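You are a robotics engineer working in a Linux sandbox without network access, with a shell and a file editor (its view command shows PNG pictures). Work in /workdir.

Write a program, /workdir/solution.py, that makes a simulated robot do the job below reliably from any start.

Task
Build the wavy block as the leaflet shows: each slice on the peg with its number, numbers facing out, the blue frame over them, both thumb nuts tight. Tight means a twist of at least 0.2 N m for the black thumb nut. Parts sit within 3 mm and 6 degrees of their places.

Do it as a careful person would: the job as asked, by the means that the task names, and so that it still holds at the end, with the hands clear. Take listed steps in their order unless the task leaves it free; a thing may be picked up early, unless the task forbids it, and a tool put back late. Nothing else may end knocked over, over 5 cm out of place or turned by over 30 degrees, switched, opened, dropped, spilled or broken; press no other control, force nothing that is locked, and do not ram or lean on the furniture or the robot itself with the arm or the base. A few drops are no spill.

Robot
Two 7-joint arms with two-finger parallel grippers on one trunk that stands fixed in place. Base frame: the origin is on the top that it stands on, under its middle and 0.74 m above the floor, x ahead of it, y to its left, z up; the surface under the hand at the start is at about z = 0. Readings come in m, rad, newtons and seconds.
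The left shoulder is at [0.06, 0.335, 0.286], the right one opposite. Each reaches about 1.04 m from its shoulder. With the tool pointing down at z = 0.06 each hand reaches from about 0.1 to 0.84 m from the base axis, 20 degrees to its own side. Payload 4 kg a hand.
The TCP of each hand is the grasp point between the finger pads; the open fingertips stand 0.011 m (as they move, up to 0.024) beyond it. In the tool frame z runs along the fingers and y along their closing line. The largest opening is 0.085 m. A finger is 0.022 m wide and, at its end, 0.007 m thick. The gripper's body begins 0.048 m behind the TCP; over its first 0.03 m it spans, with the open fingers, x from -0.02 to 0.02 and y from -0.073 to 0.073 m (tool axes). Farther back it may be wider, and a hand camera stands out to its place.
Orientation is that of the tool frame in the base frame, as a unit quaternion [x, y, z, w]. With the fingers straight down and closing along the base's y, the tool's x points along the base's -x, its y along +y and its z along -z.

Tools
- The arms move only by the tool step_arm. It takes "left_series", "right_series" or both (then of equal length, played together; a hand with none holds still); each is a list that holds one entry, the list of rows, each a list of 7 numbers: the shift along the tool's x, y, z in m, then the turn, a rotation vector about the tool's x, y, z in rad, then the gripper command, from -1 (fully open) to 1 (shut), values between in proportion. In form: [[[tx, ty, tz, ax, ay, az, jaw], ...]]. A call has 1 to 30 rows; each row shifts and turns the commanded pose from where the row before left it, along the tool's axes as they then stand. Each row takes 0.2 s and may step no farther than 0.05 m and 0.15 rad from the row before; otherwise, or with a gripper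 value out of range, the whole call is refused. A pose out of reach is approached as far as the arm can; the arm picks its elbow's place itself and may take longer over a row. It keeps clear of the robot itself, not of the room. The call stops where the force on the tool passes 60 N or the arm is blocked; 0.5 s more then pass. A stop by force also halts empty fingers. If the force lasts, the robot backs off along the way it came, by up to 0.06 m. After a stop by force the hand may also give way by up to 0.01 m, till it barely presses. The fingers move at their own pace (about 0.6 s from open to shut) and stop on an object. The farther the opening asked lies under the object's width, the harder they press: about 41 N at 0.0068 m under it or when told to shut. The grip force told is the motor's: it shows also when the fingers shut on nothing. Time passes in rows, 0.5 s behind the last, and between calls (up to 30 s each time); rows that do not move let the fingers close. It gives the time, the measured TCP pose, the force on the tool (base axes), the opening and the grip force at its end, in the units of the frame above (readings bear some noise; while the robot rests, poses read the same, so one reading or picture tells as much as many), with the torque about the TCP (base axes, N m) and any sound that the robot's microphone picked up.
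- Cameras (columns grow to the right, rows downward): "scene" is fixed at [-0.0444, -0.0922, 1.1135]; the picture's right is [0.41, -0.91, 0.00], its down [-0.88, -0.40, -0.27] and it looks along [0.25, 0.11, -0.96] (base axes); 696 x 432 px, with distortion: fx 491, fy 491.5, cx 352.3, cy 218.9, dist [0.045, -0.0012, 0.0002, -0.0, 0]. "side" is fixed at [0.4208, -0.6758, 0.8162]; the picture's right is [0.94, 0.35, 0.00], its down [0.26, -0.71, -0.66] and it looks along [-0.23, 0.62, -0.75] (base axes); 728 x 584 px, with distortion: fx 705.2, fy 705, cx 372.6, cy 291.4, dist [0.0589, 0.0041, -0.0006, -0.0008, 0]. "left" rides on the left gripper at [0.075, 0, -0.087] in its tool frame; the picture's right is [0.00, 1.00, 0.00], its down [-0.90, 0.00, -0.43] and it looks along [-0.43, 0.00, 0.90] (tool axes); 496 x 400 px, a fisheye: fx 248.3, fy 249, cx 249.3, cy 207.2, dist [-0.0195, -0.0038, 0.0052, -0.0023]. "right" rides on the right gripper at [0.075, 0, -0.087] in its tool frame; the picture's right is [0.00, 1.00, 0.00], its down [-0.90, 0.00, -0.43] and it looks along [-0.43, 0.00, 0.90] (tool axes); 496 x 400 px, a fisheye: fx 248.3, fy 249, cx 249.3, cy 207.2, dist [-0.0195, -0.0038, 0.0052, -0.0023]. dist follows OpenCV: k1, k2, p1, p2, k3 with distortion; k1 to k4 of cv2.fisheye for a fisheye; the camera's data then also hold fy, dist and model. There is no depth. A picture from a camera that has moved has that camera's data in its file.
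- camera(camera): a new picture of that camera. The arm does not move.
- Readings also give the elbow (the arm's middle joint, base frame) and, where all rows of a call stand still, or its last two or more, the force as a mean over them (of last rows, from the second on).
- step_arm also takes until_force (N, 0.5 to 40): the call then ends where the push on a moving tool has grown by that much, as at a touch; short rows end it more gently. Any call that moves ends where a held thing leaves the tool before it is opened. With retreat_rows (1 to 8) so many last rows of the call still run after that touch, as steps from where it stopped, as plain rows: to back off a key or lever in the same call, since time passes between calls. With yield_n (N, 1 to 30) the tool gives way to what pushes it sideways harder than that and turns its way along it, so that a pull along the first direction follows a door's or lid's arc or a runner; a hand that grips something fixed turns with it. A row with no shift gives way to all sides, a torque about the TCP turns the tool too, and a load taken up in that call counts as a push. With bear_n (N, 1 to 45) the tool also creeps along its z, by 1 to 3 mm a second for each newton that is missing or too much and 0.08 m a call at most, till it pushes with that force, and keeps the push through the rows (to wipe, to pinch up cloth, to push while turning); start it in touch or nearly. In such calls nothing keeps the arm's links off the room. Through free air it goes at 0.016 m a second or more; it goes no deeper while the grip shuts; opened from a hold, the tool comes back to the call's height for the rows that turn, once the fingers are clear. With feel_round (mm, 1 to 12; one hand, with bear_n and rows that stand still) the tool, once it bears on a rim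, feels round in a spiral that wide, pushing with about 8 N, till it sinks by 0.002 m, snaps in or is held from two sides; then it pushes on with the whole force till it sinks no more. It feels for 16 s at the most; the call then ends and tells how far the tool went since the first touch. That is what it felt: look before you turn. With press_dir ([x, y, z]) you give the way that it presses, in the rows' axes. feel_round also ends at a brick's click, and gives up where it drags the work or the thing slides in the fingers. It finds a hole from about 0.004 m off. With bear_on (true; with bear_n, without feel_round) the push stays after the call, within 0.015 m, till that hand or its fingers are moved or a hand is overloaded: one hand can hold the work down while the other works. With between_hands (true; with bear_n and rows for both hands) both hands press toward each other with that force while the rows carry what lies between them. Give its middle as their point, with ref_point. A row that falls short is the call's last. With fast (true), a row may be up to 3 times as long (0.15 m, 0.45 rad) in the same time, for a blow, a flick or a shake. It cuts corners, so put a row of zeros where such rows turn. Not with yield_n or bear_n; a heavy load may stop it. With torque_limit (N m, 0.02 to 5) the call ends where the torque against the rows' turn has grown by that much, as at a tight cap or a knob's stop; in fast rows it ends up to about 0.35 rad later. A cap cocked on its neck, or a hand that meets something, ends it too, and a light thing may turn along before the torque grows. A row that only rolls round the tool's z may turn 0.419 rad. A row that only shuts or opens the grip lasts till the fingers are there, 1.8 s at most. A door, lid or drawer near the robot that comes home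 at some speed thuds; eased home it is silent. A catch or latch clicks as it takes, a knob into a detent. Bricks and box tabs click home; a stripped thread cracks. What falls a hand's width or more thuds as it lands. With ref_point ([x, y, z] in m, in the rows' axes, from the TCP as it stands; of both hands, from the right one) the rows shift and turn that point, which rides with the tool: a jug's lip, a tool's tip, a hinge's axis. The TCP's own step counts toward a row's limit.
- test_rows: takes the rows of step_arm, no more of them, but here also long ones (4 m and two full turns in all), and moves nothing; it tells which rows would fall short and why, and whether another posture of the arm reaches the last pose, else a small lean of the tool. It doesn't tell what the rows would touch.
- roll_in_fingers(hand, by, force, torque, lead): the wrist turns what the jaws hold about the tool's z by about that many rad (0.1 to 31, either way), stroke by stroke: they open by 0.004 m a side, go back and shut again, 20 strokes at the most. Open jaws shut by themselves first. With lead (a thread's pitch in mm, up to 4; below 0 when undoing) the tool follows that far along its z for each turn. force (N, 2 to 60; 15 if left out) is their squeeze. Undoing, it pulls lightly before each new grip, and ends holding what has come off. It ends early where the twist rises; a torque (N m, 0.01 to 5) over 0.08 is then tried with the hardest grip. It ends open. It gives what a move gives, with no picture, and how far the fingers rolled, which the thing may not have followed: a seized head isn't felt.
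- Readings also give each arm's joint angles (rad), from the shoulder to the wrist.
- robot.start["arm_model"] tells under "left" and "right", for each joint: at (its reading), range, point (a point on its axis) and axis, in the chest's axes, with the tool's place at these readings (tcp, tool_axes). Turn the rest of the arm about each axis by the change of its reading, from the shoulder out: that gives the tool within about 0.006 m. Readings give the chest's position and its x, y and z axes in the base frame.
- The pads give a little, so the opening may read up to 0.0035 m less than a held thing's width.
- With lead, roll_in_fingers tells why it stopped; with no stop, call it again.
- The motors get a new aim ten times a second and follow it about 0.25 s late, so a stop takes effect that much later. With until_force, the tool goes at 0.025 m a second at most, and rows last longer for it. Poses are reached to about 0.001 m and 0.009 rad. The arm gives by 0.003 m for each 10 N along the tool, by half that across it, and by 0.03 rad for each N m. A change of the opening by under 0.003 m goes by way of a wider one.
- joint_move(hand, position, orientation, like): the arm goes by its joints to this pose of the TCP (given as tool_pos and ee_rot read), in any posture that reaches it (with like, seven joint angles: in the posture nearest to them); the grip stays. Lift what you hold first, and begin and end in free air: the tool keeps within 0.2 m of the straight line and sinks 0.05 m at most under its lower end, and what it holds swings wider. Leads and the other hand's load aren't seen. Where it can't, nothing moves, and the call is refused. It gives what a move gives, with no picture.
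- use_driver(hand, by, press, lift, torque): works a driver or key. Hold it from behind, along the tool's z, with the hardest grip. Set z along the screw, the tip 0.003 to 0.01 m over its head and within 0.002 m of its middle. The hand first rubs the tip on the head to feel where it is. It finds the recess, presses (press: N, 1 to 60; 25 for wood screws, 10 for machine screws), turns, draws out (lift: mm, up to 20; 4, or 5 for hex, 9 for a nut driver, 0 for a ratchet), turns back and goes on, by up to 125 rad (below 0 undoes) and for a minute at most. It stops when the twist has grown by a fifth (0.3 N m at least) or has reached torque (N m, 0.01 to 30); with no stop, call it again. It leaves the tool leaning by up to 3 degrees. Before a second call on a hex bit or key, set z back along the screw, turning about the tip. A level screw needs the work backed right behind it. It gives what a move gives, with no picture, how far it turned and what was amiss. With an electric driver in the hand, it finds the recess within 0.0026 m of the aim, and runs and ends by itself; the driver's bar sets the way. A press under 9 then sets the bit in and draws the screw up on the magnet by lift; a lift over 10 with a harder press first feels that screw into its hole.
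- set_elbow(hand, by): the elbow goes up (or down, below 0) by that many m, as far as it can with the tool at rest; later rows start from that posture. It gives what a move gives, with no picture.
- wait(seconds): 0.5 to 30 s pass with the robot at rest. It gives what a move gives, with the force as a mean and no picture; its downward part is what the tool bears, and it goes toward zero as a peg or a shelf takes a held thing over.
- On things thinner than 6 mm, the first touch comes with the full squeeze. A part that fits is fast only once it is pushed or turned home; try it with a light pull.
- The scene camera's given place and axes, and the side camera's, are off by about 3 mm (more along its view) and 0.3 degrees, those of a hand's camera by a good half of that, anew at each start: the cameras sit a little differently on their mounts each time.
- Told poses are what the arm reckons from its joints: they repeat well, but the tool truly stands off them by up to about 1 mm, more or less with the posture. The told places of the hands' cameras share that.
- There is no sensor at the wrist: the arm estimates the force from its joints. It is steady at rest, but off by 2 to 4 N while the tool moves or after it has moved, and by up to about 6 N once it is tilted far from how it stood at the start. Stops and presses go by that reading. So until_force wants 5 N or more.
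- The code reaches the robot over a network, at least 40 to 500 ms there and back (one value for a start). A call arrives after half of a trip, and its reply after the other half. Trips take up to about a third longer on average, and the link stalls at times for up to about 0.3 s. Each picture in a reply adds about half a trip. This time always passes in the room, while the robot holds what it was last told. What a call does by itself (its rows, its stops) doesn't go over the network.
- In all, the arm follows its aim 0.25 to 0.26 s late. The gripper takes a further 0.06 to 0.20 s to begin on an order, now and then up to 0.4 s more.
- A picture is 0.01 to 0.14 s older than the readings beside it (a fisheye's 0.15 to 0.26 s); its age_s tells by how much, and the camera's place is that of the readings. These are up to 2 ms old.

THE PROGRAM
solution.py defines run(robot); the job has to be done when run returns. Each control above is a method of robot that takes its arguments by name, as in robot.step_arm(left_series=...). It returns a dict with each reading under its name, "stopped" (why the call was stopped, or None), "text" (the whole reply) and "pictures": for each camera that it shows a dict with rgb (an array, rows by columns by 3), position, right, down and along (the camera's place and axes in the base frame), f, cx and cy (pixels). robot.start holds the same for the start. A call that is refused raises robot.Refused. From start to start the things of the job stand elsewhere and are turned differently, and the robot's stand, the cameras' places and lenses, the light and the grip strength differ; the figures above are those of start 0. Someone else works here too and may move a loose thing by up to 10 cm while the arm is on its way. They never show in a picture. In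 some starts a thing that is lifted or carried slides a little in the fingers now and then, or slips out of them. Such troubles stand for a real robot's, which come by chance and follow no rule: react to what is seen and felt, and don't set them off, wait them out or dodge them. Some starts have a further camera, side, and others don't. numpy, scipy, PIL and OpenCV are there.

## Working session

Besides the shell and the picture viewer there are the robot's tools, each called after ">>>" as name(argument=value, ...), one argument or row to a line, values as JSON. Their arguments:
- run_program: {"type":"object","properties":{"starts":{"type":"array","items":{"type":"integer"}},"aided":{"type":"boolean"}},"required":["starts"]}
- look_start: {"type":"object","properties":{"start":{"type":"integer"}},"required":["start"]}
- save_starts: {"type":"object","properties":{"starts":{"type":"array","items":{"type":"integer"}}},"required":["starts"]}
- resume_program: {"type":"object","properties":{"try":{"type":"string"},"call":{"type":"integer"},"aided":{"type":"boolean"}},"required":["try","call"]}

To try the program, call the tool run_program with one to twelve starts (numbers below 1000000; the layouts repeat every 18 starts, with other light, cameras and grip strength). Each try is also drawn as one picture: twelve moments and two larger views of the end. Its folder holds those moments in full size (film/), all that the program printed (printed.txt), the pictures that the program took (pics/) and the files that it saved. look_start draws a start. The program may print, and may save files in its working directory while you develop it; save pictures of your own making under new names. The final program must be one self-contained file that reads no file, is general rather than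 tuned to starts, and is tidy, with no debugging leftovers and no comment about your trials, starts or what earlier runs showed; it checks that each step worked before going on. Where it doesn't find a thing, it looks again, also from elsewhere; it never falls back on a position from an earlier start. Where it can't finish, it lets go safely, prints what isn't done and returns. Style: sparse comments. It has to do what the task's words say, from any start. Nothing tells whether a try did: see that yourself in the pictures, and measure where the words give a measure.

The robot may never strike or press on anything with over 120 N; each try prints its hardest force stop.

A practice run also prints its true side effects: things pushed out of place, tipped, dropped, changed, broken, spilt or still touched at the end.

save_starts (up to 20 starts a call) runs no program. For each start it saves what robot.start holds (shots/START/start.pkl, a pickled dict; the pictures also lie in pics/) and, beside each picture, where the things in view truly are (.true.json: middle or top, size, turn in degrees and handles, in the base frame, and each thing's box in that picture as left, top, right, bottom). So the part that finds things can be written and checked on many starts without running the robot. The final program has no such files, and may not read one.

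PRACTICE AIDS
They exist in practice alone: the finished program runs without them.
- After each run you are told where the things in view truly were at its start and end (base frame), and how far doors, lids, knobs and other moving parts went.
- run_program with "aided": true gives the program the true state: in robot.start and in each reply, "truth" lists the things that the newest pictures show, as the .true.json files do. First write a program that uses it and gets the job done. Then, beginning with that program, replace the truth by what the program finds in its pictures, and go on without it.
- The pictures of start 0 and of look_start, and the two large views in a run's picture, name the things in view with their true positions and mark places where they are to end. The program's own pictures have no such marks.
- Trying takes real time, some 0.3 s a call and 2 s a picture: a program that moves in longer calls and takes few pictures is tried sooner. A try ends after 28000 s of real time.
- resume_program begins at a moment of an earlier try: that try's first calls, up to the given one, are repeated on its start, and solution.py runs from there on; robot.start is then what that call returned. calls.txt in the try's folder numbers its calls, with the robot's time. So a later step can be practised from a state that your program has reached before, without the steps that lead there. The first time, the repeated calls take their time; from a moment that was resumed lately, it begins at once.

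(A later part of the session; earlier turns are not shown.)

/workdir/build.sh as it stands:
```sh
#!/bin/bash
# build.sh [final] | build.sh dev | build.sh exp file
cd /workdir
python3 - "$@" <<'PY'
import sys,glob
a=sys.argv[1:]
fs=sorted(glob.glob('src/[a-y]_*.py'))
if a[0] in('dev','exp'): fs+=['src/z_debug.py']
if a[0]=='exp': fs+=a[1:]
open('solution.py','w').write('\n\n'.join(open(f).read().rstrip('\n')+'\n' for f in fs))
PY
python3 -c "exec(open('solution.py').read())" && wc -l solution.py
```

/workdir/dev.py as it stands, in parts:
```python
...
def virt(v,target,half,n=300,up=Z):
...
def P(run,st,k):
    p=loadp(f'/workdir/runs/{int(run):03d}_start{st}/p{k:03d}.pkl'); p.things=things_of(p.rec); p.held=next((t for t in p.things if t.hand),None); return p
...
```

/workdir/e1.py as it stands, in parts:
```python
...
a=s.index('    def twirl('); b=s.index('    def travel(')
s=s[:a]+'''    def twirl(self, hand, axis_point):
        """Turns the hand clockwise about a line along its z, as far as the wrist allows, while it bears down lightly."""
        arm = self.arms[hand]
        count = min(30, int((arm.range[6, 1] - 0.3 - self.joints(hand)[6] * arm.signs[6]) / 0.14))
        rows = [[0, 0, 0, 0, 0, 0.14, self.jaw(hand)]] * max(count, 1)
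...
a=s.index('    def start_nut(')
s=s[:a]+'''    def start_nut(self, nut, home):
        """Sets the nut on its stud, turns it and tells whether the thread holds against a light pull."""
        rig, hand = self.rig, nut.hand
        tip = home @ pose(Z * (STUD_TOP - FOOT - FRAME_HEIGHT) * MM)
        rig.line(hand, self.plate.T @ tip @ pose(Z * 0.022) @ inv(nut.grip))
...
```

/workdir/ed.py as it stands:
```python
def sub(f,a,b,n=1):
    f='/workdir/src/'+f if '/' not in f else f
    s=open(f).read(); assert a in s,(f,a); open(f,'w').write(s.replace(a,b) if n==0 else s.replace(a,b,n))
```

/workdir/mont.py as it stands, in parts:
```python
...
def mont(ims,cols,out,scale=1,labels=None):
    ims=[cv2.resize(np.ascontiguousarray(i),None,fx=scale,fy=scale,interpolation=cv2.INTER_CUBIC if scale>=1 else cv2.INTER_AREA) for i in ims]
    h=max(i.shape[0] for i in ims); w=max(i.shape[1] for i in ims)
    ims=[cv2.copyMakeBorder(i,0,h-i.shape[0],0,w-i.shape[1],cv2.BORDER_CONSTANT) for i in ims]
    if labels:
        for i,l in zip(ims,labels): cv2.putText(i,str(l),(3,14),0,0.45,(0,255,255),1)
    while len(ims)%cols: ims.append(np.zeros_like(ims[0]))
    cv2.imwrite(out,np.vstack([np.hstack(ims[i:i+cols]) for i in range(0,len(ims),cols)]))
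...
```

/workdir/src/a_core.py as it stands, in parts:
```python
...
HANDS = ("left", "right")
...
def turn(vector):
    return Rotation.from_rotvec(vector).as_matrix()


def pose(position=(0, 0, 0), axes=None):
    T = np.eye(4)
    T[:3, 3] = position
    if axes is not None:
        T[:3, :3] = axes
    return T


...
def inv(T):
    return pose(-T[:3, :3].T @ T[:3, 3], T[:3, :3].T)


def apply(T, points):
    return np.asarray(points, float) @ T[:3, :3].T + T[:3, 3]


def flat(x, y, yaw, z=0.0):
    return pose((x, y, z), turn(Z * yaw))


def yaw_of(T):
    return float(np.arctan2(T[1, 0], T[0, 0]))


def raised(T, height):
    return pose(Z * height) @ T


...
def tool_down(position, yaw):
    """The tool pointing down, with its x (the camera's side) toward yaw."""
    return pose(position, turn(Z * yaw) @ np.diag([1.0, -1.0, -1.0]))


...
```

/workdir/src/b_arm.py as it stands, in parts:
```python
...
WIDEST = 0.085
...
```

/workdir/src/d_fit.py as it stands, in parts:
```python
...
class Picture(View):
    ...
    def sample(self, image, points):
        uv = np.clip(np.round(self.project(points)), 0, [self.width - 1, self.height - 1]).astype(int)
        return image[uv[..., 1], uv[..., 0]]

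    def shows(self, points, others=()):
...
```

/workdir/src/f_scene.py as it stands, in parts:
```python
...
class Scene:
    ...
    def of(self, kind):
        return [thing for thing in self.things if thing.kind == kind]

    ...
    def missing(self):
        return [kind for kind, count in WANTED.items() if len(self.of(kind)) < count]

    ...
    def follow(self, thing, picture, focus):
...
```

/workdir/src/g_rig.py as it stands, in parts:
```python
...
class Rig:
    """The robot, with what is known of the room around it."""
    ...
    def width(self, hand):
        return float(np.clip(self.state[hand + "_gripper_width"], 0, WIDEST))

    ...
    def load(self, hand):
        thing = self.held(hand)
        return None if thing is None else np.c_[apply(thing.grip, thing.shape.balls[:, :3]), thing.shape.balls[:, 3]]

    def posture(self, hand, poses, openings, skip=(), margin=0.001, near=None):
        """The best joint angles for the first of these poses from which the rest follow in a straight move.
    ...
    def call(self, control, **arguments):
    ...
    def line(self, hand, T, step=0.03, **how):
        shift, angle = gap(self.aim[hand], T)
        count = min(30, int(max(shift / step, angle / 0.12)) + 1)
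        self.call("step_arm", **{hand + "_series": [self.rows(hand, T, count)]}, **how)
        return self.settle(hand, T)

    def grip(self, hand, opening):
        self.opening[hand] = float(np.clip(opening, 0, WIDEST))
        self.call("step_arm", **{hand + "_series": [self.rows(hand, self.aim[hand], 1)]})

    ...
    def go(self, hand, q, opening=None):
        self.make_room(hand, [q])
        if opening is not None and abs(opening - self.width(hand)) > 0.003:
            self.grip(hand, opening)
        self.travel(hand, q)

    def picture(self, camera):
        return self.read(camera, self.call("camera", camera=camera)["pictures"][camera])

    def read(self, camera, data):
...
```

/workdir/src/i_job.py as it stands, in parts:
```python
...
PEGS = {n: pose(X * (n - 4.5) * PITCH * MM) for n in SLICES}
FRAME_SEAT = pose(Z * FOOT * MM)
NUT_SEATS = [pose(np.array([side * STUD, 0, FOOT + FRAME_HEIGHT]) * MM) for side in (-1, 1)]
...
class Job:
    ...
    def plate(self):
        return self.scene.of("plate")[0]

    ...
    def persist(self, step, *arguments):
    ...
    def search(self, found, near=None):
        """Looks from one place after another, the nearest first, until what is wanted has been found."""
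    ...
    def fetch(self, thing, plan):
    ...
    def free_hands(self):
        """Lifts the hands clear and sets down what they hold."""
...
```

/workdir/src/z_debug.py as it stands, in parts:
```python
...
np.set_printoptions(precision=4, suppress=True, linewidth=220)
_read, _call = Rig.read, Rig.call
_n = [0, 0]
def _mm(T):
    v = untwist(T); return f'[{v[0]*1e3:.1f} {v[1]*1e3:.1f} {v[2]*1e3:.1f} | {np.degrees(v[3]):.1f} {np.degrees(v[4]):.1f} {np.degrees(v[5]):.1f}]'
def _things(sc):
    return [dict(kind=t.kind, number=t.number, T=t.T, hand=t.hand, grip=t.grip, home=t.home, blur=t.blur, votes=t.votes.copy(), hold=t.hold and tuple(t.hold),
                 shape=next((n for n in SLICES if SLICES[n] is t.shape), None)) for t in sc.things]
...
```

View /workdir/v/a.png

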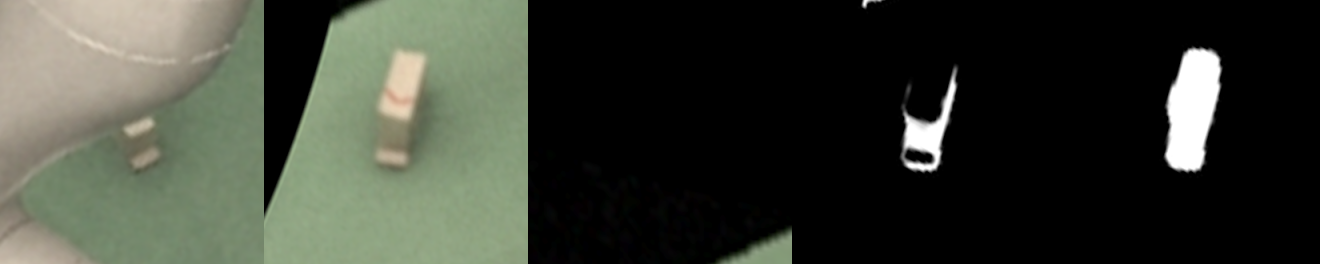

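```bash
cd /workdir; head -30 exp3.py; cat t18.py | head -60; cat > t28.py <<'E'
from dev import *
def tones(rgb):
    red, green, blue = np.moveaxis(np.log(cv2.GaussianBlur(rgb.astype(np.float32), (0, 0), 0.7) + 8), 2, 0)
    t = np.stack([green - (red + blue) / 2, blue - red, (red + green + blue) / 3])
    table = (t[0] > 0.12) & (t[2] > 3.7)
    usual = np.median(t[:, table], axis=1) if table.sum() > 2000 else np.array([0.19, 0.05, 4.6])
    return np.moveaxis(t - usual[:,None,None],0,2)
for st in range(18,30):
    N=[];S=[]
    for k in list(range(4,40,2))+list(range(80,110)):
        try: p=P(11,st,k)
        except Exception: continue
        tn=tones(p.rgb)
        for t in p.things:
            if not t.loose: continue
            oth=[(o.shape,o.T) for o in p.things if o is not t]
            if t.kind=='nut':
                pts=apply(t.T,[(0.007,0,0.015),(-0.007,0,0.015),(0,0.007,0.015),(0,-0.007,0.015)])
                if p.shows(pts,oth).all(): N.append(np.median(p.sample(tn,pts),0))
            if t.kind=='slice':
                pts=apply(t.T,[(0,0,0.02),(0,0.012,0.025),(0,-0.012,0.025)])
                if p.shows(pts,oth).all(): S.append(np.median(p.sample(tn,pts),0))
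    N=np.array(N);S=np.array(S)
    print(st,len(N),'nut blue',np.percentile(N[:,1],[2,10,50,98]).round(2),'light',np.percentile(N[:,2],[2,50,98]).round(2),'| slice blue',np.percentile(S[:,1],[2,50,90,98]).round(2),'light',np.percentile(S[:,2],[2,50,98]).round(2))
E
python3 t28.py
```

```text
def run(robot):
    import pickle
    model = pickle.load(open('/workdir/shots/5/start.pkl','rb'))['arm_model'] if False else None
    st = dict(robot.start)
    print(sorted(st))
    print(st['right_joint angles'], st['left_joint angles'])
    arm = Arm(MODEL, np.array(st['chest position']))
    def go(q, like=True):
        T = arm.forward(np.array(q))[0][0]
        try:
            r = robot.joint_move(hand='right', position=T[:3,3].tolist(), orientation=Rotation.from_matrix(T[:3,:3]).as_quat().tolist(), **({'like': list(map(float,q))} if like else {}))
            print('ok', np.round(q,2), T[:3,3].round(3), '->', r['right_joint angles'], r['right_tool_pos'], r['stopped']); return True
        except robot.Refused as e:
            print('REFUSED', np.round(q,2), T[:3,3].round(3), e); return False
    q0 = np.array(st['right_joint angles'])
    goal = np.array([1.1333, 1.1887, 0., 0.3948, 0.2385, 1.4486, 1.9922])
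    r = robot.test_rows(right_series=[[[0,0,0,0,0,-0.4,1.0]]*8]); print(r['text'][:1500])
    for f in np.linspace(0, 1, 9)[1:]:
        go(q0 + f * (goal - q0))
    go(q0)
    for f in np.linspace(0, 1, 9)[-2::-1]:
        go(q0 + f * (goal - q0))
    q = np.array([0.4, 1.1, 0, 0.56, 0, 1.48, -1.2]); q[0] = 1.16; q[1] = 0.95
    go(q); q[6] = 2.0; go(q)
    q[3] = 1.0; q[1] = 0.8; q[5] = 1.34; q[6] = -1.2; go(q); q[6] = 2.0; go(q)
from t13 import *
def report(sc,st):
    tr=truth(st); sl=tr_things(st); out=[]
    for t in sc.things:
        if t.kind=='slice':
            n=min(sl,key=lambda n:gap(sl[n],t.T)[0]); d,a=gap(sl[n],t.T)
            if d>.012 or a>.1 or n!=t.number: out.append(f'slice{t.number}(true {n}) d={d*1000:.0f} a={a:.2f} doubt={sc.doubt(t):.2f} blur={t.blur*1000:.1f} at {t.T[:2,3].round(3)}')
        elif t.kind in('nut','frame'):
            d=min(np.linalg.norm(np.array(u['centre'][:2])-t.T[:2,3]) for u in tr if t.kind in u['name'])
            if d>.012: out.append(f'{t.kind} d={d*1000:.0f} at {t.T[:2,3].round(3)}')
        elif t.kind=='spool' and t.T[0,3]<.45: out.append(f'spool at {t.T[:2,3]}')
    f=lambda k:[(round(t.T[0,3],3),round(t.T[1,3],3),round(np.degrees(yaw_of(t.T)))) for t in sc.of(k)]
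    return str({k:len(sc.of(k)) for k in SOUGHT})+str(f('plate')+f('leaflet')).replace('np.float64','')+''.join('\n      '+o for o in out)
if __name__=='__main__':
  for st in (map(int,sys.argv[1:]) if sys.argv[1:] else range(18)):
    sc=Scene(); rig=Rig(R(st),sc); ts=[]
    for cam in ('scene','left','right'):
        t=time.time(); sc.see(rig.read(cam,rig.state['pictures'][cam])); ts.append(round(time.time()-t,1))
    print(st,ts,report(sc,st))
18 15 nut blue [-0.13 -0.09 -0.06 -0.01] light [-1.23 -0.85 -0.34] | slice blue [-0.19 -0.17 -0.16 -0.15] light [-0.46 -0.17  0.56]
19 11 nut blue [-0.12 -0.11 -0.09 -0.04] light [-1.53 -0.81 -0.37] | slice blue [-0.25 -0.18 -0.16 -0.15] light [-0.45 -0.16  0.51]
20 25 nut blue [-0.11 -0.1  -0.08 -0.04] light [-1.61 -0.78 -0.25] | slice blue [-0.2  -0.18 -0.16 -0.15] light [-0.59 -0.19  0.56]
21 18 nut blue [-0.1  -0.1  -0.08 -0.04] light [-1.5  -0.74 -0.34] | slice blue [-0.21 -0.18 -0.16 -0.15] light [-0.39 -0.08  0.5 ]
22 19 nut blue [-0.14 -0.12 -0.08 -0.01] light [-1.75 -0.88 -0.34] | slice blue [-0.2  -0.17 -0.15 -0.12] light [-0.86 -0.15  0.52]
23 13 nut blue [-0.12 -0.09 -0.08 -0.05] light [-1.32 -0.88 -0.42] | slice blue [-0.25 -0.19 -0.16 -0.09] light [-1.36 -0.03  0.61]
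24 24 nut blue [-0.1  -0.09 -0.07 -0.04] light [-1.39 -0.77 -0.4 ] | slice blue [-0.2  -0.18 -0.16 -0.15] light [-0.37 -0.03  0.58]
25 77 nut blue [-0.17 -0.13 -0.08 -0.04] light [-0.92 -0.5   0.45] | slice blue [-0.2  -0.16 -0.15 -0.12] light [-0.3   0.    0.52]
26 32 nut blue [-0.1  -0.09 -0.09 -0.01] light [-1.26 -0.71 -0.15] | slice blue [-0.21 -0.18 -0.16 -0.15] light [-0.28 -0.05  0.54]
27 34 nut blue [-0.16 -0.15 -0.07 -0.03] light [-1.28 -0.46  0.16] | slice blue [-0.2  -0.16 -0.13 -0.08] light [-0.45 -0.17  0.57]
28 18 nut blue [-0.12 -0.1  -0.08 -0.05] light [-1.4  -0.84 -0.2 ] | slice blue [-0.2  -0.17 -0.14 -0.13] light [-0.51 -0.13  0.67]
29 13 nut blue [-0.1  -0.1  -0.09 -0.07] light [-1.18 -0.78 -0.52] | slice blue [-0.21 -0.18 -0.17 -0.17] light [-0.31 -0.12  0.58]
```

```bash
cd /workdir; python3 -c "
import json
d=json.load(open('shots/3/pics/000_scene.true.json'))
print(d.keys())
for t in d['things']: print(t)
" | cut -c1-330 | head -30; ls shots/3/pics; sed -n 1,12p runs/011_start28/calls.txt | cut -c1-200
```

```text
dict_keys(['time_s', 'things'])
{'name': 'block slice', 'centre': [0.408, -0.348, 0.026], 'size': [0.018, 0.068, 0.051], 'yaw': -130.0, 'tilt': 0, 'foot_top_z': [0.0, 0.051], 'box': [440, 145, 456, 174]}
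{'name': 'block slice', 'centre': [0.186, 0.343, 0.022], 'size': [0.018, 0.068, 0.044], 'yaw': -140.0, 'tilt': 0, 'foot_top_z': [0.0, 0.045], 'box': [194, 317, 223, 345]}
{'name': 'block slice', 'centre': [0.167, -0.024, 0.029], 'size': [0.018, 0.068, 0.057], 'yaw': -153.0, 'tilt': 0, 'foot_top_z': [0.0, 0.057], 'box': [353, 269, 378, 298]}
{'name': 'block slice', 'centre': [0.366, 0.319, 0.034], 'size': [0.018, 0.068, 0.068], 'yaw': -81.0, 'tilt': 0, 'foot_top_z': [0.0, 0.068], 'box': [189, 237, 213, 271]}
{'name': 'block slice', 'centre': [0.577, -0.192, 0.035], 'size': [0.018, 0.068, 0.07], 'yaw': -24.0, 'tilt': 0, 'foot_top_z': [0.0, 0.07], 'box': [358, 112, 383, 134]}
{'name': 'block slice', 'centre': [0.294, -0.239, 0.034], 'size': [0.018, 0.068, 0.068], 'yaw': -91.0, 'tilt': 0, 'foot_top_z': [0.0, 0.068], 'box': [419, 192, 438, 225]}
{'name': 'block slice', 'centre': [0.277, 0.27, 0.029], 'size': [0.018, 0.068, 0.057], 'yaw': 155.0, 'tilt': 0, 'foot_top_z': [0.0, 0.058], 'box': [216, 273, 248, 290]}
{'name': 'block slice', 'centre': [0.435, 0.152, 0.027], 'size': [0.018, 0.068, 0.053], 'yaw': -97.0, 'tilt': 0, 'foot_top_z': [0.0, 0.053], 'box': [255, 194, 269, 225]}
{'name': 'blue clamp frame', 'centre': [0.399, -0.038, 0.007], 'size': [0.26, 0.076, 0.014], 'yaw': -82.0, 'tilt': 0, 'foot_top_z': [0.0, 0.014], 'box': [290, 174, 386, 228]}
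{'name': 'black thumb nut', 'centre': [0.391, 0.261, 0.008], 'size': [0.026, 0.026, 0.015], 'yaw': -150.0, 'tilt': 0, 'foot_top_z': [0.0, 0.015], 'box': [219, 234, 230, 245]}
{'name': 'black thumb nut', 'centre': [0.255, -0.194, 0.008], 'size': [0.026, 0.026, 0.015], 'yaw': -171.0, 'tilt': 0, 'foot_top_z': [0.0, 0.015], 'box': [412, 224, 423, 235]}
{'name': 'filament spool', 'centre': [0.605, -0.41, 0.033], 'size': [0.2, 0.2, 0.065], 'yaw': 90.0, 'tilt': 0, 'foot_top_z': [0.0, 0.065], 'box': [403, 57, 479, 130]}
{'name': 'leaflet', 'centre': [0.607, 0.078, 0.133], 'size': [0.42, 0.193, 0.265], 'yaw': -95.0, 'tilt': 0, 'foot_top_z': [0.0, 0.265], 'box': [171, 44, 357, 198]}
000_left.json
000_left.png
000_left.true.json
000_right.json
000_right.png
000_right.true.json
000_scene.json
000_scene.png
000_scene.true.json
000_side.json
000_side.png
000_side.true.json
1 12.1 s joint_move
2 15.3 s joint_move
3 15.6 s camera
4 23.0 s joint_move
5 23.4 s camera
6 29.2 s joint_move
7 29.5 s camera
8 35.1 s joint_move
9 35.4 s camera
10 36.1 s camera
11 41.1 s joint_move
12 44.5 s joint_move
```

```bash
cd /workdir; rm -rf src_bak3; cp -r src src_bak3; python3 - <<'E'
from ed import sub
sub('z_debug.py',"_read, _call = Rig.read, Rig.call\n","""_read, _call = Rig.read, Rig.call
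import builtins
def print(*a):
    with open('log.txt', 'a') as f: builtins.print(*a, file=f)
    if str(a[0]).startswith(('trying', 'planning', 'giving', 'not done', 'the block', 'the hands', 'Traceback', 'EXP')): builtins.print(*(str(x)[-400:] for x in a))
""")
E
cat > exp4.py <<'E'
def _drop(job, thing, target, speed):
    rig = job.rig
    plan = job.planner.plan(thing, {'slice': [PEGS[thing.number or 1]], 'frame': [FRAME_SEAT], 'nut': NUT_SEATS}[thing.kind])
    job.fetch(thing, plan)
    hand = plan.hand
    rnd = job.rnd
    tool = rig.aim[hand].copy()
    now = tool @ thing.grip
    q = None
    for _ in range(40):
        d = turn(Z * rnd.uniform(0, 6.28)) @ X
        T = flat(target[0] - 0.05 * d[0], target[1] - 0.05 * d[1], rnd.uniform(0, 6.28), 0.1) @ inv(thing.grip)
        q, c = rig.posture(hand, [T, pose(0.1 * d) @ T], (0.06,))
        if q is not None and abs(q[6]) < 2.3: break
    rig.go(hand, q)
    step = speed * 0.2
    n = int(round(0.05 / step))
    local = rig.aim[hand][:3, :3].T @ d * step
    w = rnd.uniform(-0.06, 0.06)
    rows = [[*(turn(Z * w * i).T @ local).tolist(), 0, 0, w, 1.0 if i < n - 1 else 1 - 2 * min(thing.hold.width + 0.02, WIDEST) / WIDEST] for i in range(2 * n)]
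    job.scene.things.remove(thing)
    rig.call('step_arm', **{hand + '_series': [rows]})
    rig.aim[hand] = rig.tool(hand); rig.opening[hand] = rig.width(hand)
    rig.line(hand, raised(rig.aim[hand], 0.06)); rig.grip(hand, WIDEST)
    return hand

def _views(job, hand, name, target):
    rig = job.rig
    p = rig.picture(hand)
    rig.picture('scene')
    known = [t.middle for t in job.scene.things]
    tr = [t for t in rig.state['truth'] if name in t['name'] and min(np.linalg.norm(np.array(t['centre'][:2]) - k[:2]) for k in known + job.dropped) > 0.008] if isinstance(rig.state['truth'], list) else []
    c = np.array(min(tr, key=lambda t: np.linalg.norm(np.array(t['centre'][:2]) - target[:2]))['centre']) if tr else np.array([*target[:2], 0.02])
    base = yaw_of(rig.tool(hand)); n = 0
    for yaw in (0, 2.1, -2.1, 1, -1, 3.1):
        T = tool_down((c[0], c[1], 0.15), base + yaw) @ pose(X * 0.02)
        q, cost = rig.posture(hand, [T], (WIDEST,))
        if q is None: continue
        try: rig.go(hand, q)
        except Trouble: continue
        rig.picture(hand); n += 1
        tr = [t for t in rig.state['truth'] if name in t['name']]
        if n == 3: break
    t = min(tr, key=lambda t: np.linalg.norm(np.array(t['centre'][:2]) - c[:2])) if tr else None
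    job.dropped.append(c)
    print('EXP', name, 'last picture', _n[0], 'target', target[:2], t and {k: t[k] for k in ('centre', 'yaw', 'tilt', 'foot_top_z')})

def run(robot):
    job = Job(robot); job.dropped = []
    job.rnd = np.random.default_rng(int(abs(robot.start['left_tool_pos'][0]) * 1e6))
    for camera in ("scene", *HANDS):
        job.scene.see(job.rig.read(camera, job.rig.state["pictures"][camera]))
    job.search(lambda: job.scene.of("plate") and job.scene.of("leaflet"))
    for hand in HANDS: job.persist(job.calibrate, hand)
    job.search(lambda: not job.scene.missing())
    for n in (1, 2): job.persist(job.add_slice, n)
    job.scene.see = lambda *a, **k: None
    def see(p, focus=None):
        if focus: job.scene.follow(focus, p, True)
    job.scene.see = see
    u = job.rnd.uniform
    side = job.rnd.choice([-1, 1])
    for kind, number, local in [('nut', None, (-0.12, side * u(0.02, 0.04))), ('slice', 3, (u(-0.03, 0.02), u(-0.05, 0.05))), ('nut', None, (0.125, u(-0.04, 0.04))),
                                ('slice', 4, (u(0.07, 0.13), u(-0.07, 0.07))), ('slice', 5, (u(-0.1, 0.1), -0.12)), ('frame', None, (u(-0.1, 0.1), u(-0.05, 0.05)))]:
        try:
            thing = [t for t in job.scene.of(kind) if t.loose and t.number == number][0]
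            target = apply(job.plate.T, (*local, 0))
            hand = _drop(job, thing, target, u(0.05, 0.13))
            _views(job, hand, {'nut': 'nut', 'slice': 'slice', 'frame': 'frame'}[kind], target)
        except Exception as e:
            print('EXP skipped', kind, repr(e)); 
            job.free_hands()
E
./build.sh exp exp4.py
```

```text
1909 solution.py
```

>>> run_program(
  starts=[0,2,3,6,7,11],
  aided=true,
)

```text
start 0: the program ran to its end; ended at 432 s after 204 calls; force stops 0; side effects: none; picture: runs/012_start0/film.png
truly, at the start (base frame, m): block slice middle [0.488, -0.202, 0.026], turned 75.0 degrees; block slice middle [0.113, 0.08, 0.022], turned -122.0 degrees; block slice middle [0.194, -0.174, 0.029], turned 64.0 degrees; block slice middle [0.347, 0.303, 0.034], turned -67.0 degrees; block slice middle [0.435, -0.287, 0.035], turned 168.0 degrees; block slice middle [0.281, -0.225, 0.034], turned -123.0 degrees; block slice middle [0.334, 0.42, 0.029], turned -28.0 degrees; block slice middle [0.202, 0.449, 0.027], turned 51.0 degrees; blue clamp frame middle [0.423, 0.06, 0.007], turned -88.0 degrees; black thumb nut middle [0.199, 0.213, 0.008], turned -46.0 degrees; black thumb nut middle [0.176, -0.241, 0.008], turned -80.0 degrees; leaflet middle [0.583, 0.048, 0.133], turned -90.0 degrees; filament spool middle [0.605, -0.41, 0.033], turned 90.0 degrees
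truly, at the end (base frame, m): block slice middle [0.29, 0.125, 0.038], turned -90.0 degrees; block slice middle [0.29, 0.106, 0.034], turned -90.0 degrees; block slice middle [0.135, 0.027, 0.009], turned 149.0 degrees; block slice middle [0.394, 0.016, 0.023], turned 81.0 degrees; block slice middle [0.215, 0.046, 0.018], turned 0.0 degrees; block slice middle [0.281, -0.225, 0.034], turned -123.0 degrees; block slice middle [0.334, 0.42, 0.029], turned -28.0 degrees; block slice middle [0.202, 0.449, 0.027], turned 51.0 degrees; blue clamp frame middle [0.424, 0.06, 0.007], turned -88.0 degrees; black thumb nut middle [0.255, -0.087, 0.02], turned -119.0 degrees; black thumb nut middle [0.015, 0.275, 0.013], turned 171.0 degrees; leaflet middle [0.583, 0.048, 0.133], turned -90.0 degrees; filament spool middle [0.605, -0.41, 0.033], turned 90.0 degrees
EXP nut last picture 40 target [0.2539 0.1793] {'centre': [0.015, 0.275, 0.013], 'yaw': 171.0, 'tilt': 90, 'foot_top_z': [-0.002, 0.028]}
EXP slice last picture 48 target [0.2851 0.0671] {'centre': [0.136, 0.027, 0.009], 'yaw': 148.0, 'tilt': 90, 'foot_top_z': [0.0, 0.018]}
EXP nut last picture 56 target [ 0.2612 -0.0651] {'centre': [0.255, -0.087, 0.02], 'yaw': -119.0, 'tilt': 0, 'foot_top_z': [0.012, 0.027]}
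EXP slice last picture 64 target [ 0.3057 -0.0423] {'centre': [0.391, 0.017, 0.023], 'yaw': 172.0, 'tilt': 90, 'foot_top_z': [0.014, 0.032]}
EXP slice last picture 72 target [0.1697 0.0186] {'centre': [0.215, 0.046, 0.018], 'yaw': 0.0, 'tilt': 78, 'foot_top_z': [0.0, 0.036]}
EXP skipped frame Trouble('the fingers met something over the frame')

start 2: the program ran to its end; ended at 416 s after 207 calls; force stops 0; side effects: none; picture: runs/012_start2/film.png
truly, at the start (base frame, m): block slice middle [0.517, -0.174, 0.026], turned 117.0 degrees; block slice middle [0.287, 0.278, 0.022], turned -82.0 degrees; block slice middle [0.216, -0.302, 0.029], turned 150.0 degrees; block slice middle [0.444, 0.398, 0.034], turned -80.0 degrees; block slice middle [0.162, 0.036, 0.035], turned -141.0 degrees; block slice middle [0.218, -0.151, 0.034], turned -111.0 degrees; block slice middle [0.324, 0.446, 0.029], turned 72.0 degrees; block slice middle [0.16, 0.144, 0.027], turned 172.0 degrees; blue clamp frame middle [0.424, 0.041, 0.007], turned -87.0 degrees; black thumb nut middle [0.066, 0.183, 0.008], turned 147.0 degrees; black thumb nut middle [0.141, -0.229, 0.008], turned 115.0 degrees; leaflet middle [0.6, 0.098, 0.133], turned -84.0 degrees; filament spool middle [0.605, -0.41, 0.033], turned 90.0 degrees
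truly, at the end (base frame, m): block slice middle [0.29, 0.126, 0.038], turned -92.0 degrees; block slice middle [0.29, 0.107, 0.034], turned -92.0 degrees; block slice middle [0.244, 0.063, 0.041], turned -129.0 degrees; block slice middle [0.093, -0.028, 0.009], turned 138.0 degrees; block slice middle [0.121, -0.01, 0.053], turned -125.0 degrees; block slice middle [0.218, -0.151, 0.034], turned -111.0 degrees; block slice middle [0.324, 0.446, 0.029], turned 72.0 degrees; block slice middle [0.16, 0.144, 0.027], turned 172.0 degrees; blue clamp frame middle [0.298, 0.119, 0.024], turned -6.0 degrees; black thumb nut middle [0.578, -0.17, 0.008], turned -38.0 degrees; black thumb nut middle [0.255, 0.182, 0.02], turned -1.0 degrees; leaflet middle [0.6, 0.098, 0.133], turned -84.0 degrees
EXP nut last picture 37 target [0.2523 0.1818] {'centre': [0.255, 0.182, 0.02], 'yaw': -1.0, 'tilt': 0, 'foot_top_z': [0.012, 0.027]}
EXP slice last picture 45 target [0.2431 0.0883] {'centre': [0.245, 0.069, 0.041], 'yaw': -140.0, 'tilt': 0, 'foot_top_z': [0.012, 0.069]}
EXP nut last picture 53 target [ 0.3086 -0.0651] {'centre': [0.578, -0.17, 0.008], 'yaw': -38.0, 'tilt': 180, 'foot_top_z': [0.0, 0.015]}
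EXP slice last picture 61 target [ 0.2647 -0.0524] {'centre': [0.093, -0.028, 0.009], 'yaw': 167.0, 'tilt': 90, 'foot_top_z': [0.0, 0.018]}
EXP slice last picture 69 target [ 0.1697 -0.0375] {'centre': [0.121, -0.01, 0.053], 'yaw': -125.0, 'tilt': 0, 'foot_top_z': [0.018, 0.088]}
EXP frame last picture 77 target [0.2862 0.0768] {'centre': [0.298, 0.119, 0.024], 'yaw': -6.0, 'tilt': 8, 'foot_top_z': [0.012, 0.036]}

start 3: the program ran to its end; ended at 523 s after 227 calls; force stops 0; side effects: wb nut on the floor; picture: runs/012_start3/film.png
truly, at the start (base frame, m): block slice middle [0.408, -0.348, 0.026], turned -130.0 degrees; block slice middle [0.186, 0.343, 0.022], turned -140.0 degrees; block slice middle [0.167, -0.024, 0.029], turned -153.0 degrees; block slice middle [0.366, 0.319, 0.034], turned -81.0 degrees; block slice middle [0.577, -0.192, 0.035], turned -24.0 degrees; block slice middle [0.294, -0.239, 0.034], turned -91.0 degrees; block slice middle [0.277, 0.27, 0.029], turned 155.0 degrees; block slice middle [0.435, 0.152, 0.027], turned -97.0 degrees; blue clamp frame middle [0.399, -0.038, 0.007], turned -82.0 degrees; black thumb nut middle [0.391, 0.261, 0.008], turned -150.0 degrees; black thumb nut middle [0.255, -0.194, 0.008], turned -171.0 degrees; filament spool middle [0.605, -0.41, 0.033], turned 90.0 degrees; leaflet middle [0.607, 0.078, 0.133], turned -95.0 degrees
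truly, at the end (base frame, m): block slice middle [0.29, 0.126, 0.038], turned -90.0 degrees; block slice middle [0.29, 0.106, 0.034], turned -90.0 degrees; block slice middle [0.08, 0.011, 0.009], turned 179.0 degrees; block slice middle [0.075, -0.064, 0.015], turned -62.0 degrees; block slice middle [0.132, 0.172, 0.035], turned 143.0 degrees; block slice middle [0.294, -0.239, 0.034], turned -91.0 degrees; block slice middle [0.277, 0.27, 0.029], turned 155.0 degrees; block slice middle [0.435, 0.152, 0.027], turned -97.0 degrees; blue clamp frame middle [0.216, 0.048, 0.017], turned -65.0 degrees; black thumb nut middle [-0.265, 0.028, -0.727], turned -126.0 degrees; black thumb nut middle [0.332, -0.149, 0.008], turned -19.0 degrees; leaflet middle [0.607, 0.078, 0.133], turned -95.0 degrees
EXP nut last picture 42 target [0.2544 0.1802] {'centre': [-0.265, 0.028, -0.727], 'yaw': -126.0, 'tilt': 90, 'foot_top_z': [-0.743, -0.711]}
EXP slice last picture 50 target [0.2759 0.0492] {'centre': [0.08, 0.011, 0.009], 'yaw': -140.0, 'tilt': 90, 'foot_top_z': [0.0, 0.018]}
EXP nut last picture 58 target [ 0.3147 -0.065 ] {'centre': [0.332, -0.149, 0.008], 'yaw': -19.0, 'tilt': 180, 'foot_top_z': [0.0, 0.015]}
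EXP slice last picture 66 target [ 0.226  -0.0212] {'centre': [0.075, -0.064, 0.015], 'yaw': -62.0, 'tilt': 110, 'foot_top_z': [-0.006, 0.036]}
EXP slice last picture 74 target [0.1701 0.1553] {'centre': [0.132, 0.172, 0.035], 'yaw': 143.0, 'tilt': 0, 'foot_top_z': [0.0, 0.07]}
EXP frame last picture 82 target [0.2518 0.068 ] {'centre': [0.216, 0.048, 0.017], 'yaw': -65.0, 'tilt': 8, 'foot_top_z': [-0.003, 0.037]}

start 6: the program ran to its end; ended at 380 s after 185 calls; force stops 0; side effects: none; picture: runs/012_start6/film.png
truly, at the start (base frame, m): block slice middle [0.291, -0.337, 0.026], turned 87.0 degrees; block slice middle [0.188, 0.129, 0.022], turned 104.0 degrees; block slice middle [0.193, -0.143, 0.029], turned 120.0 degrees; block slice middle [0.345, 0.264, 0.034], turned -83.0 degrees; block slice middle [0.232, -0.269, 0.035], turned -162.0 degrees; block slice middle [0.158, -0.356, 0.034], turned -115.0 degrees; block slice middle [0.485, 0.229, 0.029], turned -112.0 degrees; block slice middle [0.353, 0.186, 0.027], turned 69.0 degrees; blue clamp frame middle [0.43, -0.054, 0.007], turned -89.0 degrees; black thumb nut middle [0.135, 0.035, 0.008], turned -53.0 degrees; black thumb nut middle [0.36, -0.346, 0.008], turned -69.0 degrees; leaflet middle [0.599, -0.063, 0.133], turned -91.0 degrees; filament spool middle [0.605, -0.51, 0.033], turned 90.0 degrees
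truly, at the end (base frame, m): block slice middle [0.29, 0.025, 0.038], turned -91.0 degrees; block slice middle [0.29, 0.007, 0.034], turned -92.0 degrees; block slice middle [0.39, 0.02, 0.015], turned -132.0 degrees; block slice middle [0.316, -0.166, 0.046], turned -58.0 degrees; block slice middle [0.146, -0.107, 0.009], turned 161.0 degrees; block slice middle [0.158, -0.356, 0.034], turned -115.0 degrees; block slice middle [0.485, 0.229, 0.029], turned -112.0 degrees; block slice middle [0.353, 0.186, 0.027], turned 69.0 degrees; blue clamp frame middle [0.231, -0.035, 0.023], turned -13.0 degrees; black thumb nut middle [0.132, 0.044, 0.008], turned -65.0 degrees; black thumb nut middle [0.325, -0.075, 0.02], turned 135.0 degrees; leaflet middle [0.599, -0.063, 0.133], turned -91.0 degrees
EXP skipped nut Changed('the nut has moved')
EXP slice last picture 40 target [ 0.3254 -0.0114] {'centre': [0.357, -0.012, 0.02], 'yaw': 179.0, 'tilt': 100, 'foot_top_z': [-0.002, 0.041]}
EXP nut last picture 48 target [ 0.2555 -0.1648] {'centre': [0.319, -0.071, 0.02], 'yaw': 128.0, 'tilt': 0, 'foot_top_z': [0.012, 0.027]}
EXP slice last picture 56 target [ 0.3122 -0.1531] {'centre': [0.316, -0.166, 0.046], 'yaw': -58.0, 'tilt': 0, 'foot_top_z': [0.012, 0.08]}
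EXP slice last picture 64 target [ 0.169  -0.1347] {'centre': [0.146, -0.107, 0.009], 'yaw': 161.0, 'tilt': 90, 'foot_top_z': [0.0, 0.018]}
EXP frame last picture 72 target [ 0.2719 -0.0169] {'centre': [0.231, -0.035, 0.023], 'yaw': -13.0, 'tilt': 7, 'foot_top_z': [0.0, 0.046]}

start 7: the program ran to its end; ended at 425 s after 198 calls; force stops 0; side effects: none; picture: runs/012_start7/film.png
truly, at the start (base frame, m): block slice middle [0.36, -0.051, 0.026], turned -6.0 degrees; block slice middle [0.148, 0.534, 0.022], turned -162.0 degrees; block slice middle [0.125, 0.0, 0.029], turned -140.0 degrees; block slice middle [0.307, 0.501, 0.034], turned -65.0 degrees; block slice middle [0.136, -0.199, 0.035], turned 95.0 degrees; block slice middle [0.388, -0.145, 0.034], turned -64.0 degrees; block slice middle [0.339, 0.574, 0.029], turned 76.0 degrees; block slice middle [0.448, 0.48, 0.027], turned -79.0 degrees; blue clamp frame middle [0.423, 0.16, 0.007], turned -88.0 degrees; black thumb nut middle [0.324, 0.422, 0.008], turned -48.0 degrees; black thumb nut middle [0.303, -0.221, 0.008], turned -91.0 degrees; leaflet middle [0.587, 0.097, 0.133], turned -87.0 degrees; filament spool middle [0.605, -0.31, 0.033], turned 90.0 degrees
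truly, at the end (base frame, m): block slice middle [0.29, 0.225, 0.038], turned -89.0 degrees; block slice middle [0.29, 0.206, 0.034], turned -89.0 degrees; block slice middle [0.444, 0.181, 0.009], turned -94.0 degrees; block slice middle [0.188, 0.122, 0.014], turned 180.0 degrees; block slice middle [0.259, -0.103, 0.035], turned 135.0 degrees; block slice middle [0.388, -0.145, 0.034], turned -64.0 degrees; block slice middle [0.339, 0.574, 0.029], turned 76.0 degrees; block slice middle [0.448, 0.48, 0.027], turned -79.0 degrees; blue clamp frame middle [0.316, 0.209, 0.047], turned 51.0 degrees; black thumb nut middle [0.328, 0.361, 0.008], turned -45.0 degrees; black thumb nut middle [-0.015, 0.183, 0.008], turned -167.0 degrees; leaflet middle [0.587, 0.097, 0.133], turned -87.0 degrees; filament spool middle [0.605, 0.63, 0.033], turned 90.0 degrees
EXP nut last picture 44 target [0.3232 0.2805] {'centre': [-0.015, 0.183, 0.008], 'yaw': -167.0, 'tilt': 0, 'foot_top_z': [0.0, 0.015]}
EXP slice last picture 52 target [0.3008 0.1714] {'centre': [0.417, 0.18, 0.017], 'yaw': 2.0, 'tilt': 91, 'foot_top_z': [-0.001, 0.036]}
EXP skipped nut Changed('the nut has moved')
EXP slice last picture 62 target [0.284  0.0811] {'centre': [0.189, 0.122, 0.014], 'yaw': 180.0, 'tilt': 97, 'foot_top_z': [-0.003, 0.031]}
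EXP skipped slice TypeError("unsupported operand type(s) for -: 'NoneType' and 'float'")
EXP frame last picture 75 target [0.2906 0.224 ] {'centre': [0.316, 0.209, 0.047], 'yaw': 51.0, 'tilt': 45, 'foot_top_z': [0.001, 0.093]}

start 11: the program ran to its end; ended at 455 s after 213 calls; force stops 0; side effects: none; picture: runs/012_start11/film.png
truly, at the start (base frame, m): block slice middle [0.275, -0.31, 0.026], turned -52.0 degrees; block slice middle [0.151, -0.066, 0.022], turned 171.0 degrees; block slice middle [0.514, -0.296, 0.029], turned 121.0 degrees; block slice middle [0.344, 0.18, 0.034], turned -85.0 degrees; block slice middle [0.358, -0.263, 0.035], turned -56.0 degrees; block slice middle [0.188, -0.209, 0.034], turned -119.0 degrees; block slice middle [0.184, 0.17, 0.029], turned -103.0 degrees; block slice middle [0.395, 0.268, 0.027], turned -58.0 degrees; blue clamp frame middle [0.427, -0.041, 0.007], turned -91.0 degrees; black thumb nut middle [0.296, 0.326, 0.008], turned -82.0 degrees; black thumb nut middle [0.42, -0.327, 0.008], turned 29.0 degrees; leaflet middle [0.597, -0.024, 0.133], turned -93.0 degrees; filament spool middle [0.605, -0.51, 0.033], turned 90.0 degrees
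truly, at the end (base frame, m): block slice middle [0.29, 0.025, 0.038], turned -91.0 degrees; block slice middle [0.29, 0.006, 0.034], turned -90.0 degrees; block slice middle [0.077, -0.07, 0.009], turned -93.0 degrees; block slice middle [0.042, -0.147, 0.009], turned -33.0 degrees; block slice middle [0.162, 0.044, 0.009], turned -130.0 degrees; block slice middle [0.179, -0.232, 0.009], turned 67.0 degrees; block slice middle [0.183, 0.17, 0.029], turned -103.0 degrees; block slice middle [0.395, 0.268, 0.027], turned -58.0 degrees; blue clamp frame middle [0.233, -0.14, 0.019], turned 149.0 degrees; black thumb nut middle [0.274, -0.166, 0.021], turned -121.0 degrees; black thumb nut middle [0.233, 0.181, 0.008], turned 76.0 degrees; leaflet middle [0.597, -0.024, 0.133], turned -93.0 degrees
EXP nut last picture 42 target [0.2526 0.0796] {'centre': [0.233, 0.181, 0.008], 'yaw': 76.0, 'tilt': 180, 'foot_top_z': [0.0, 0.015]}
EXP slice last picture 50 target [ 0.2829 -0.042 ] {'centre': [0.079, -0.075, 0.009], 'yaw': -83.0, 'tilt': 90, 'foot_top_z': [0.0, 0.018]}
EXP nut last picture 58 target [ 0.2749 -0.1642] {'centre': [0.264, -0.166, 0.02], 'yaw': -124.0, 'tilt': 0, 'foot_top_z': [0.012, 0.027]}
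EXP slice last picture 63 target [ 0.2727 -0.1095] {'centre': [0.179, -0.232, 0.009], 'yaw': 67.0, 'tilt': 90, 'foot_top_z': [0.0, 0.018]}
EXP slice last picture 71 target [ 0.1713 -0.006 ] {'centre': [0.162, 0.044, 0.009], 'yaw': -130.0, 'tilt': 90, 'foot_top_z': [0.0, 0.018]}
EXP frame last picture 79 target [ 0.2529 -0.1088] {'centre': [0.233, -0.14, 0.019], 'yaw': 149.0, 'tilt': 0, 'foot_top_z': [0.012, 0.026]}
```

```bash
cd /workdir; cat > drops.py <<'E'
from dev import *
import re
D=[(0,'nut',40,(0.015,0.275,0.013),90,0),(0,'slice',48,(0.136,0.027,0.009),90,3),(0,'nut',56,(0.255,-0.087,0.02),0,0),(0,'slice',64,(0.391,0.017,0.023),90,4),(0,'slice',72,(0.215,0.046,0.018),78,5),
(2,'nut',37,(0.255,0.182,0.02),0,0),(2,'slice',45,(0.245,0.069,0.041),0,3),(2,'nut',53,(0.578,-0.17,0.008),180,0),(2,'slice',61,(0.093,-0.028,0.009),90,4),(2,'slice',69,(0.121,-0.01,0.053),0,5),(2,'frame',77,(0.298,0.119,0.024),8,0),
(3,'slice',50,(0.08,0.011,0.009),90,3),(3,'nut',58,(0.332,-0.149,0.008),180,0),(3,'slice',66,(0.075,-0.064,0.015),110,4),(3,'slice',74,(0.132,0.172,0.035),0,5),(3,'frame',82,(0.216,0.048,0.017),8,0),
(6,'slice',40,(0.357,-0.012,0.02),100,3),(6,'nut',48,(0.319,-0.071,0.02),0,0),(6,'slice',56,(0.316,-0.166,0.046),0,4),(6,'slice',64,(0.146,-0.107,0.009),90,5),(6,'frame',72,(0.231,-0.035,0.023),7,0),
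(7,'nut',44,(-0.015,0.183,0.008),0,0),(7,'slice',52,(0.417,0.18,0.017),91,3),(7,'slice',62,(0.189,0.122,0.014),97,4),(7,'frame',75,(0.316,0.209,0.047),45,0),
(11,'nut',42,(0.233,0.181,0.008),180,0),(11,'slice',50,(0.079,-0.075,0.009),90,3),(11,'nut',58,(0.264,-0.166,0.02),0,0),(11,'slice',63,(0.179,-0.232,0.009),90,4),(11,'slice',71,(0.162,0.044,0.009),90,5),(11,'frame',79,(0.233,-0.14,0.019),0,0)]
def views(d):
    ps=[P(12,d[0],d[2])]
    while ps[0].hand: ps.insert(0,P(12,d[0],int(ps[0].name[1:])-1))
    return [P(12,d[0],int(ps[0].name[1:])-1)]+ps
if __name__=='__main__':
    ims=[];lab=[]
    for d in D:
        if d[1]=='nut':
            v=views(d)
            for p in (v[1],v[2],v[-1]):
                ims.append(virt(p,d[3],0.04,200)[0]); lab.append(f'{d[0]} {p.name} t{d[4]}')
    mont(ims,6,'v/a.png',1,lab)
    ims=[];lab=[]
    for d in D:
        if d[1]=='slice':
            v=views(d); p=v[-1]
            ims.append(virt(p,d[3],0.08,220)[0]); lab.append(f'{d[0]} {p.name} t{d[4]}')
    mont(ims,6,'v/b.png',1,lab)
E
python3 drops.py
```

```text
Traceback (most recent call last):
  File "/workdir/drops.py", line 18, in <module>
    for p in (v[1],v[2],v[-1]):
                   ~^^^
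IndexError: list index out of range
```

View /workdir/v/a.png

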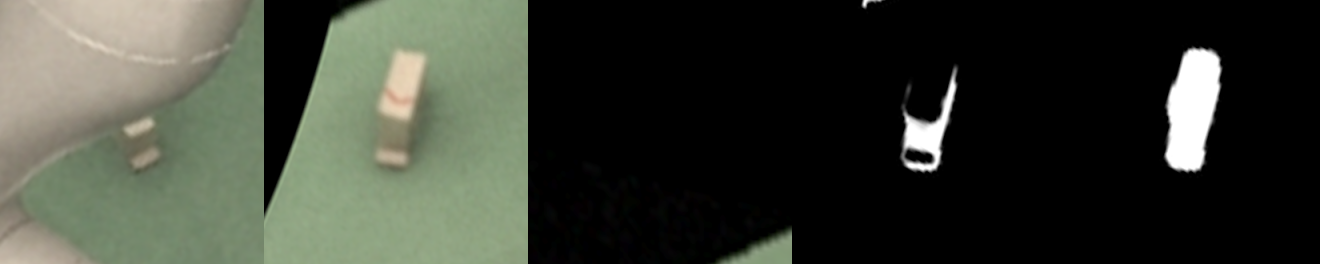

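View /workdir/v/b.png

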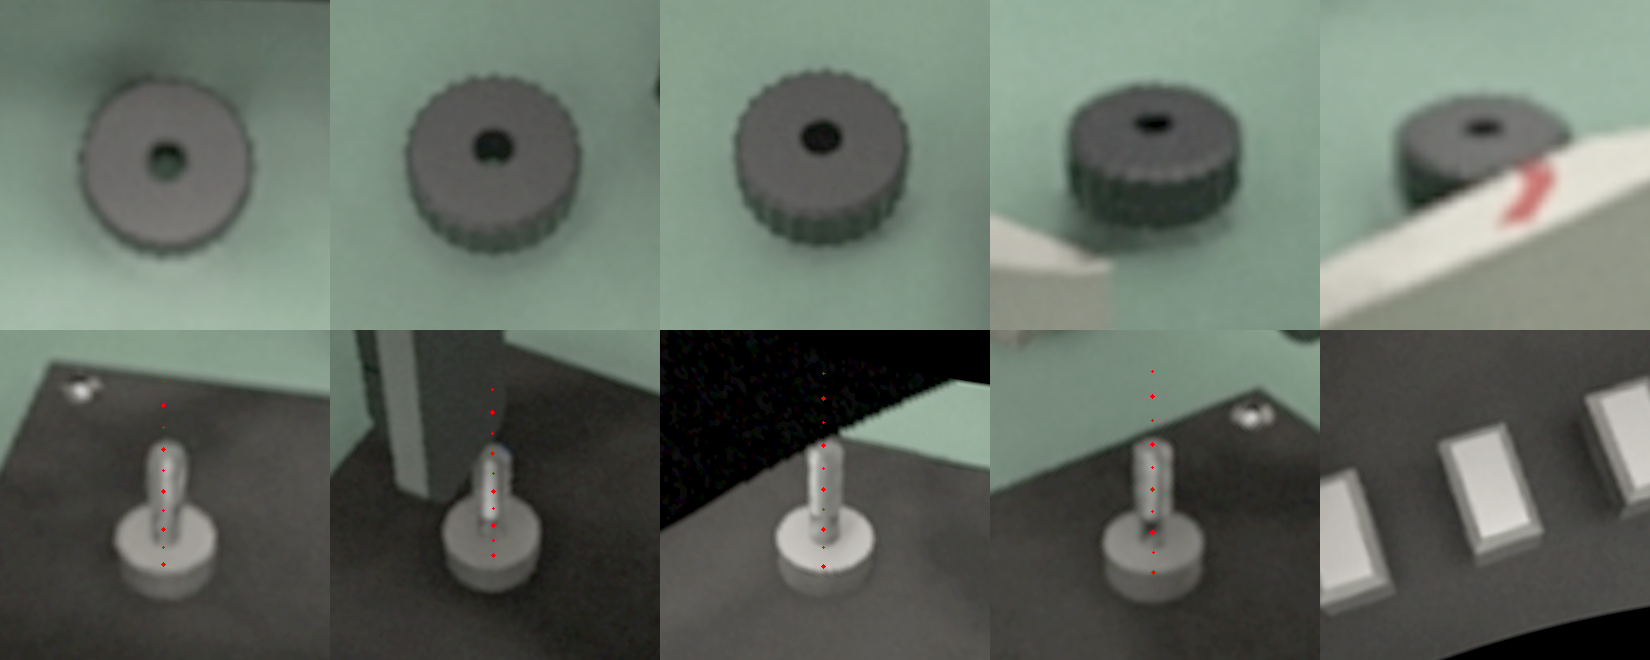

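```bash
cd /workdir; sed -i 's/for p in (v\[1\],v\[2\],v\[-1\]):/for p in (v[0],v[1],v[-1]):/' drops.py; python3 drops.py && echo ok
```

```text
ok
```

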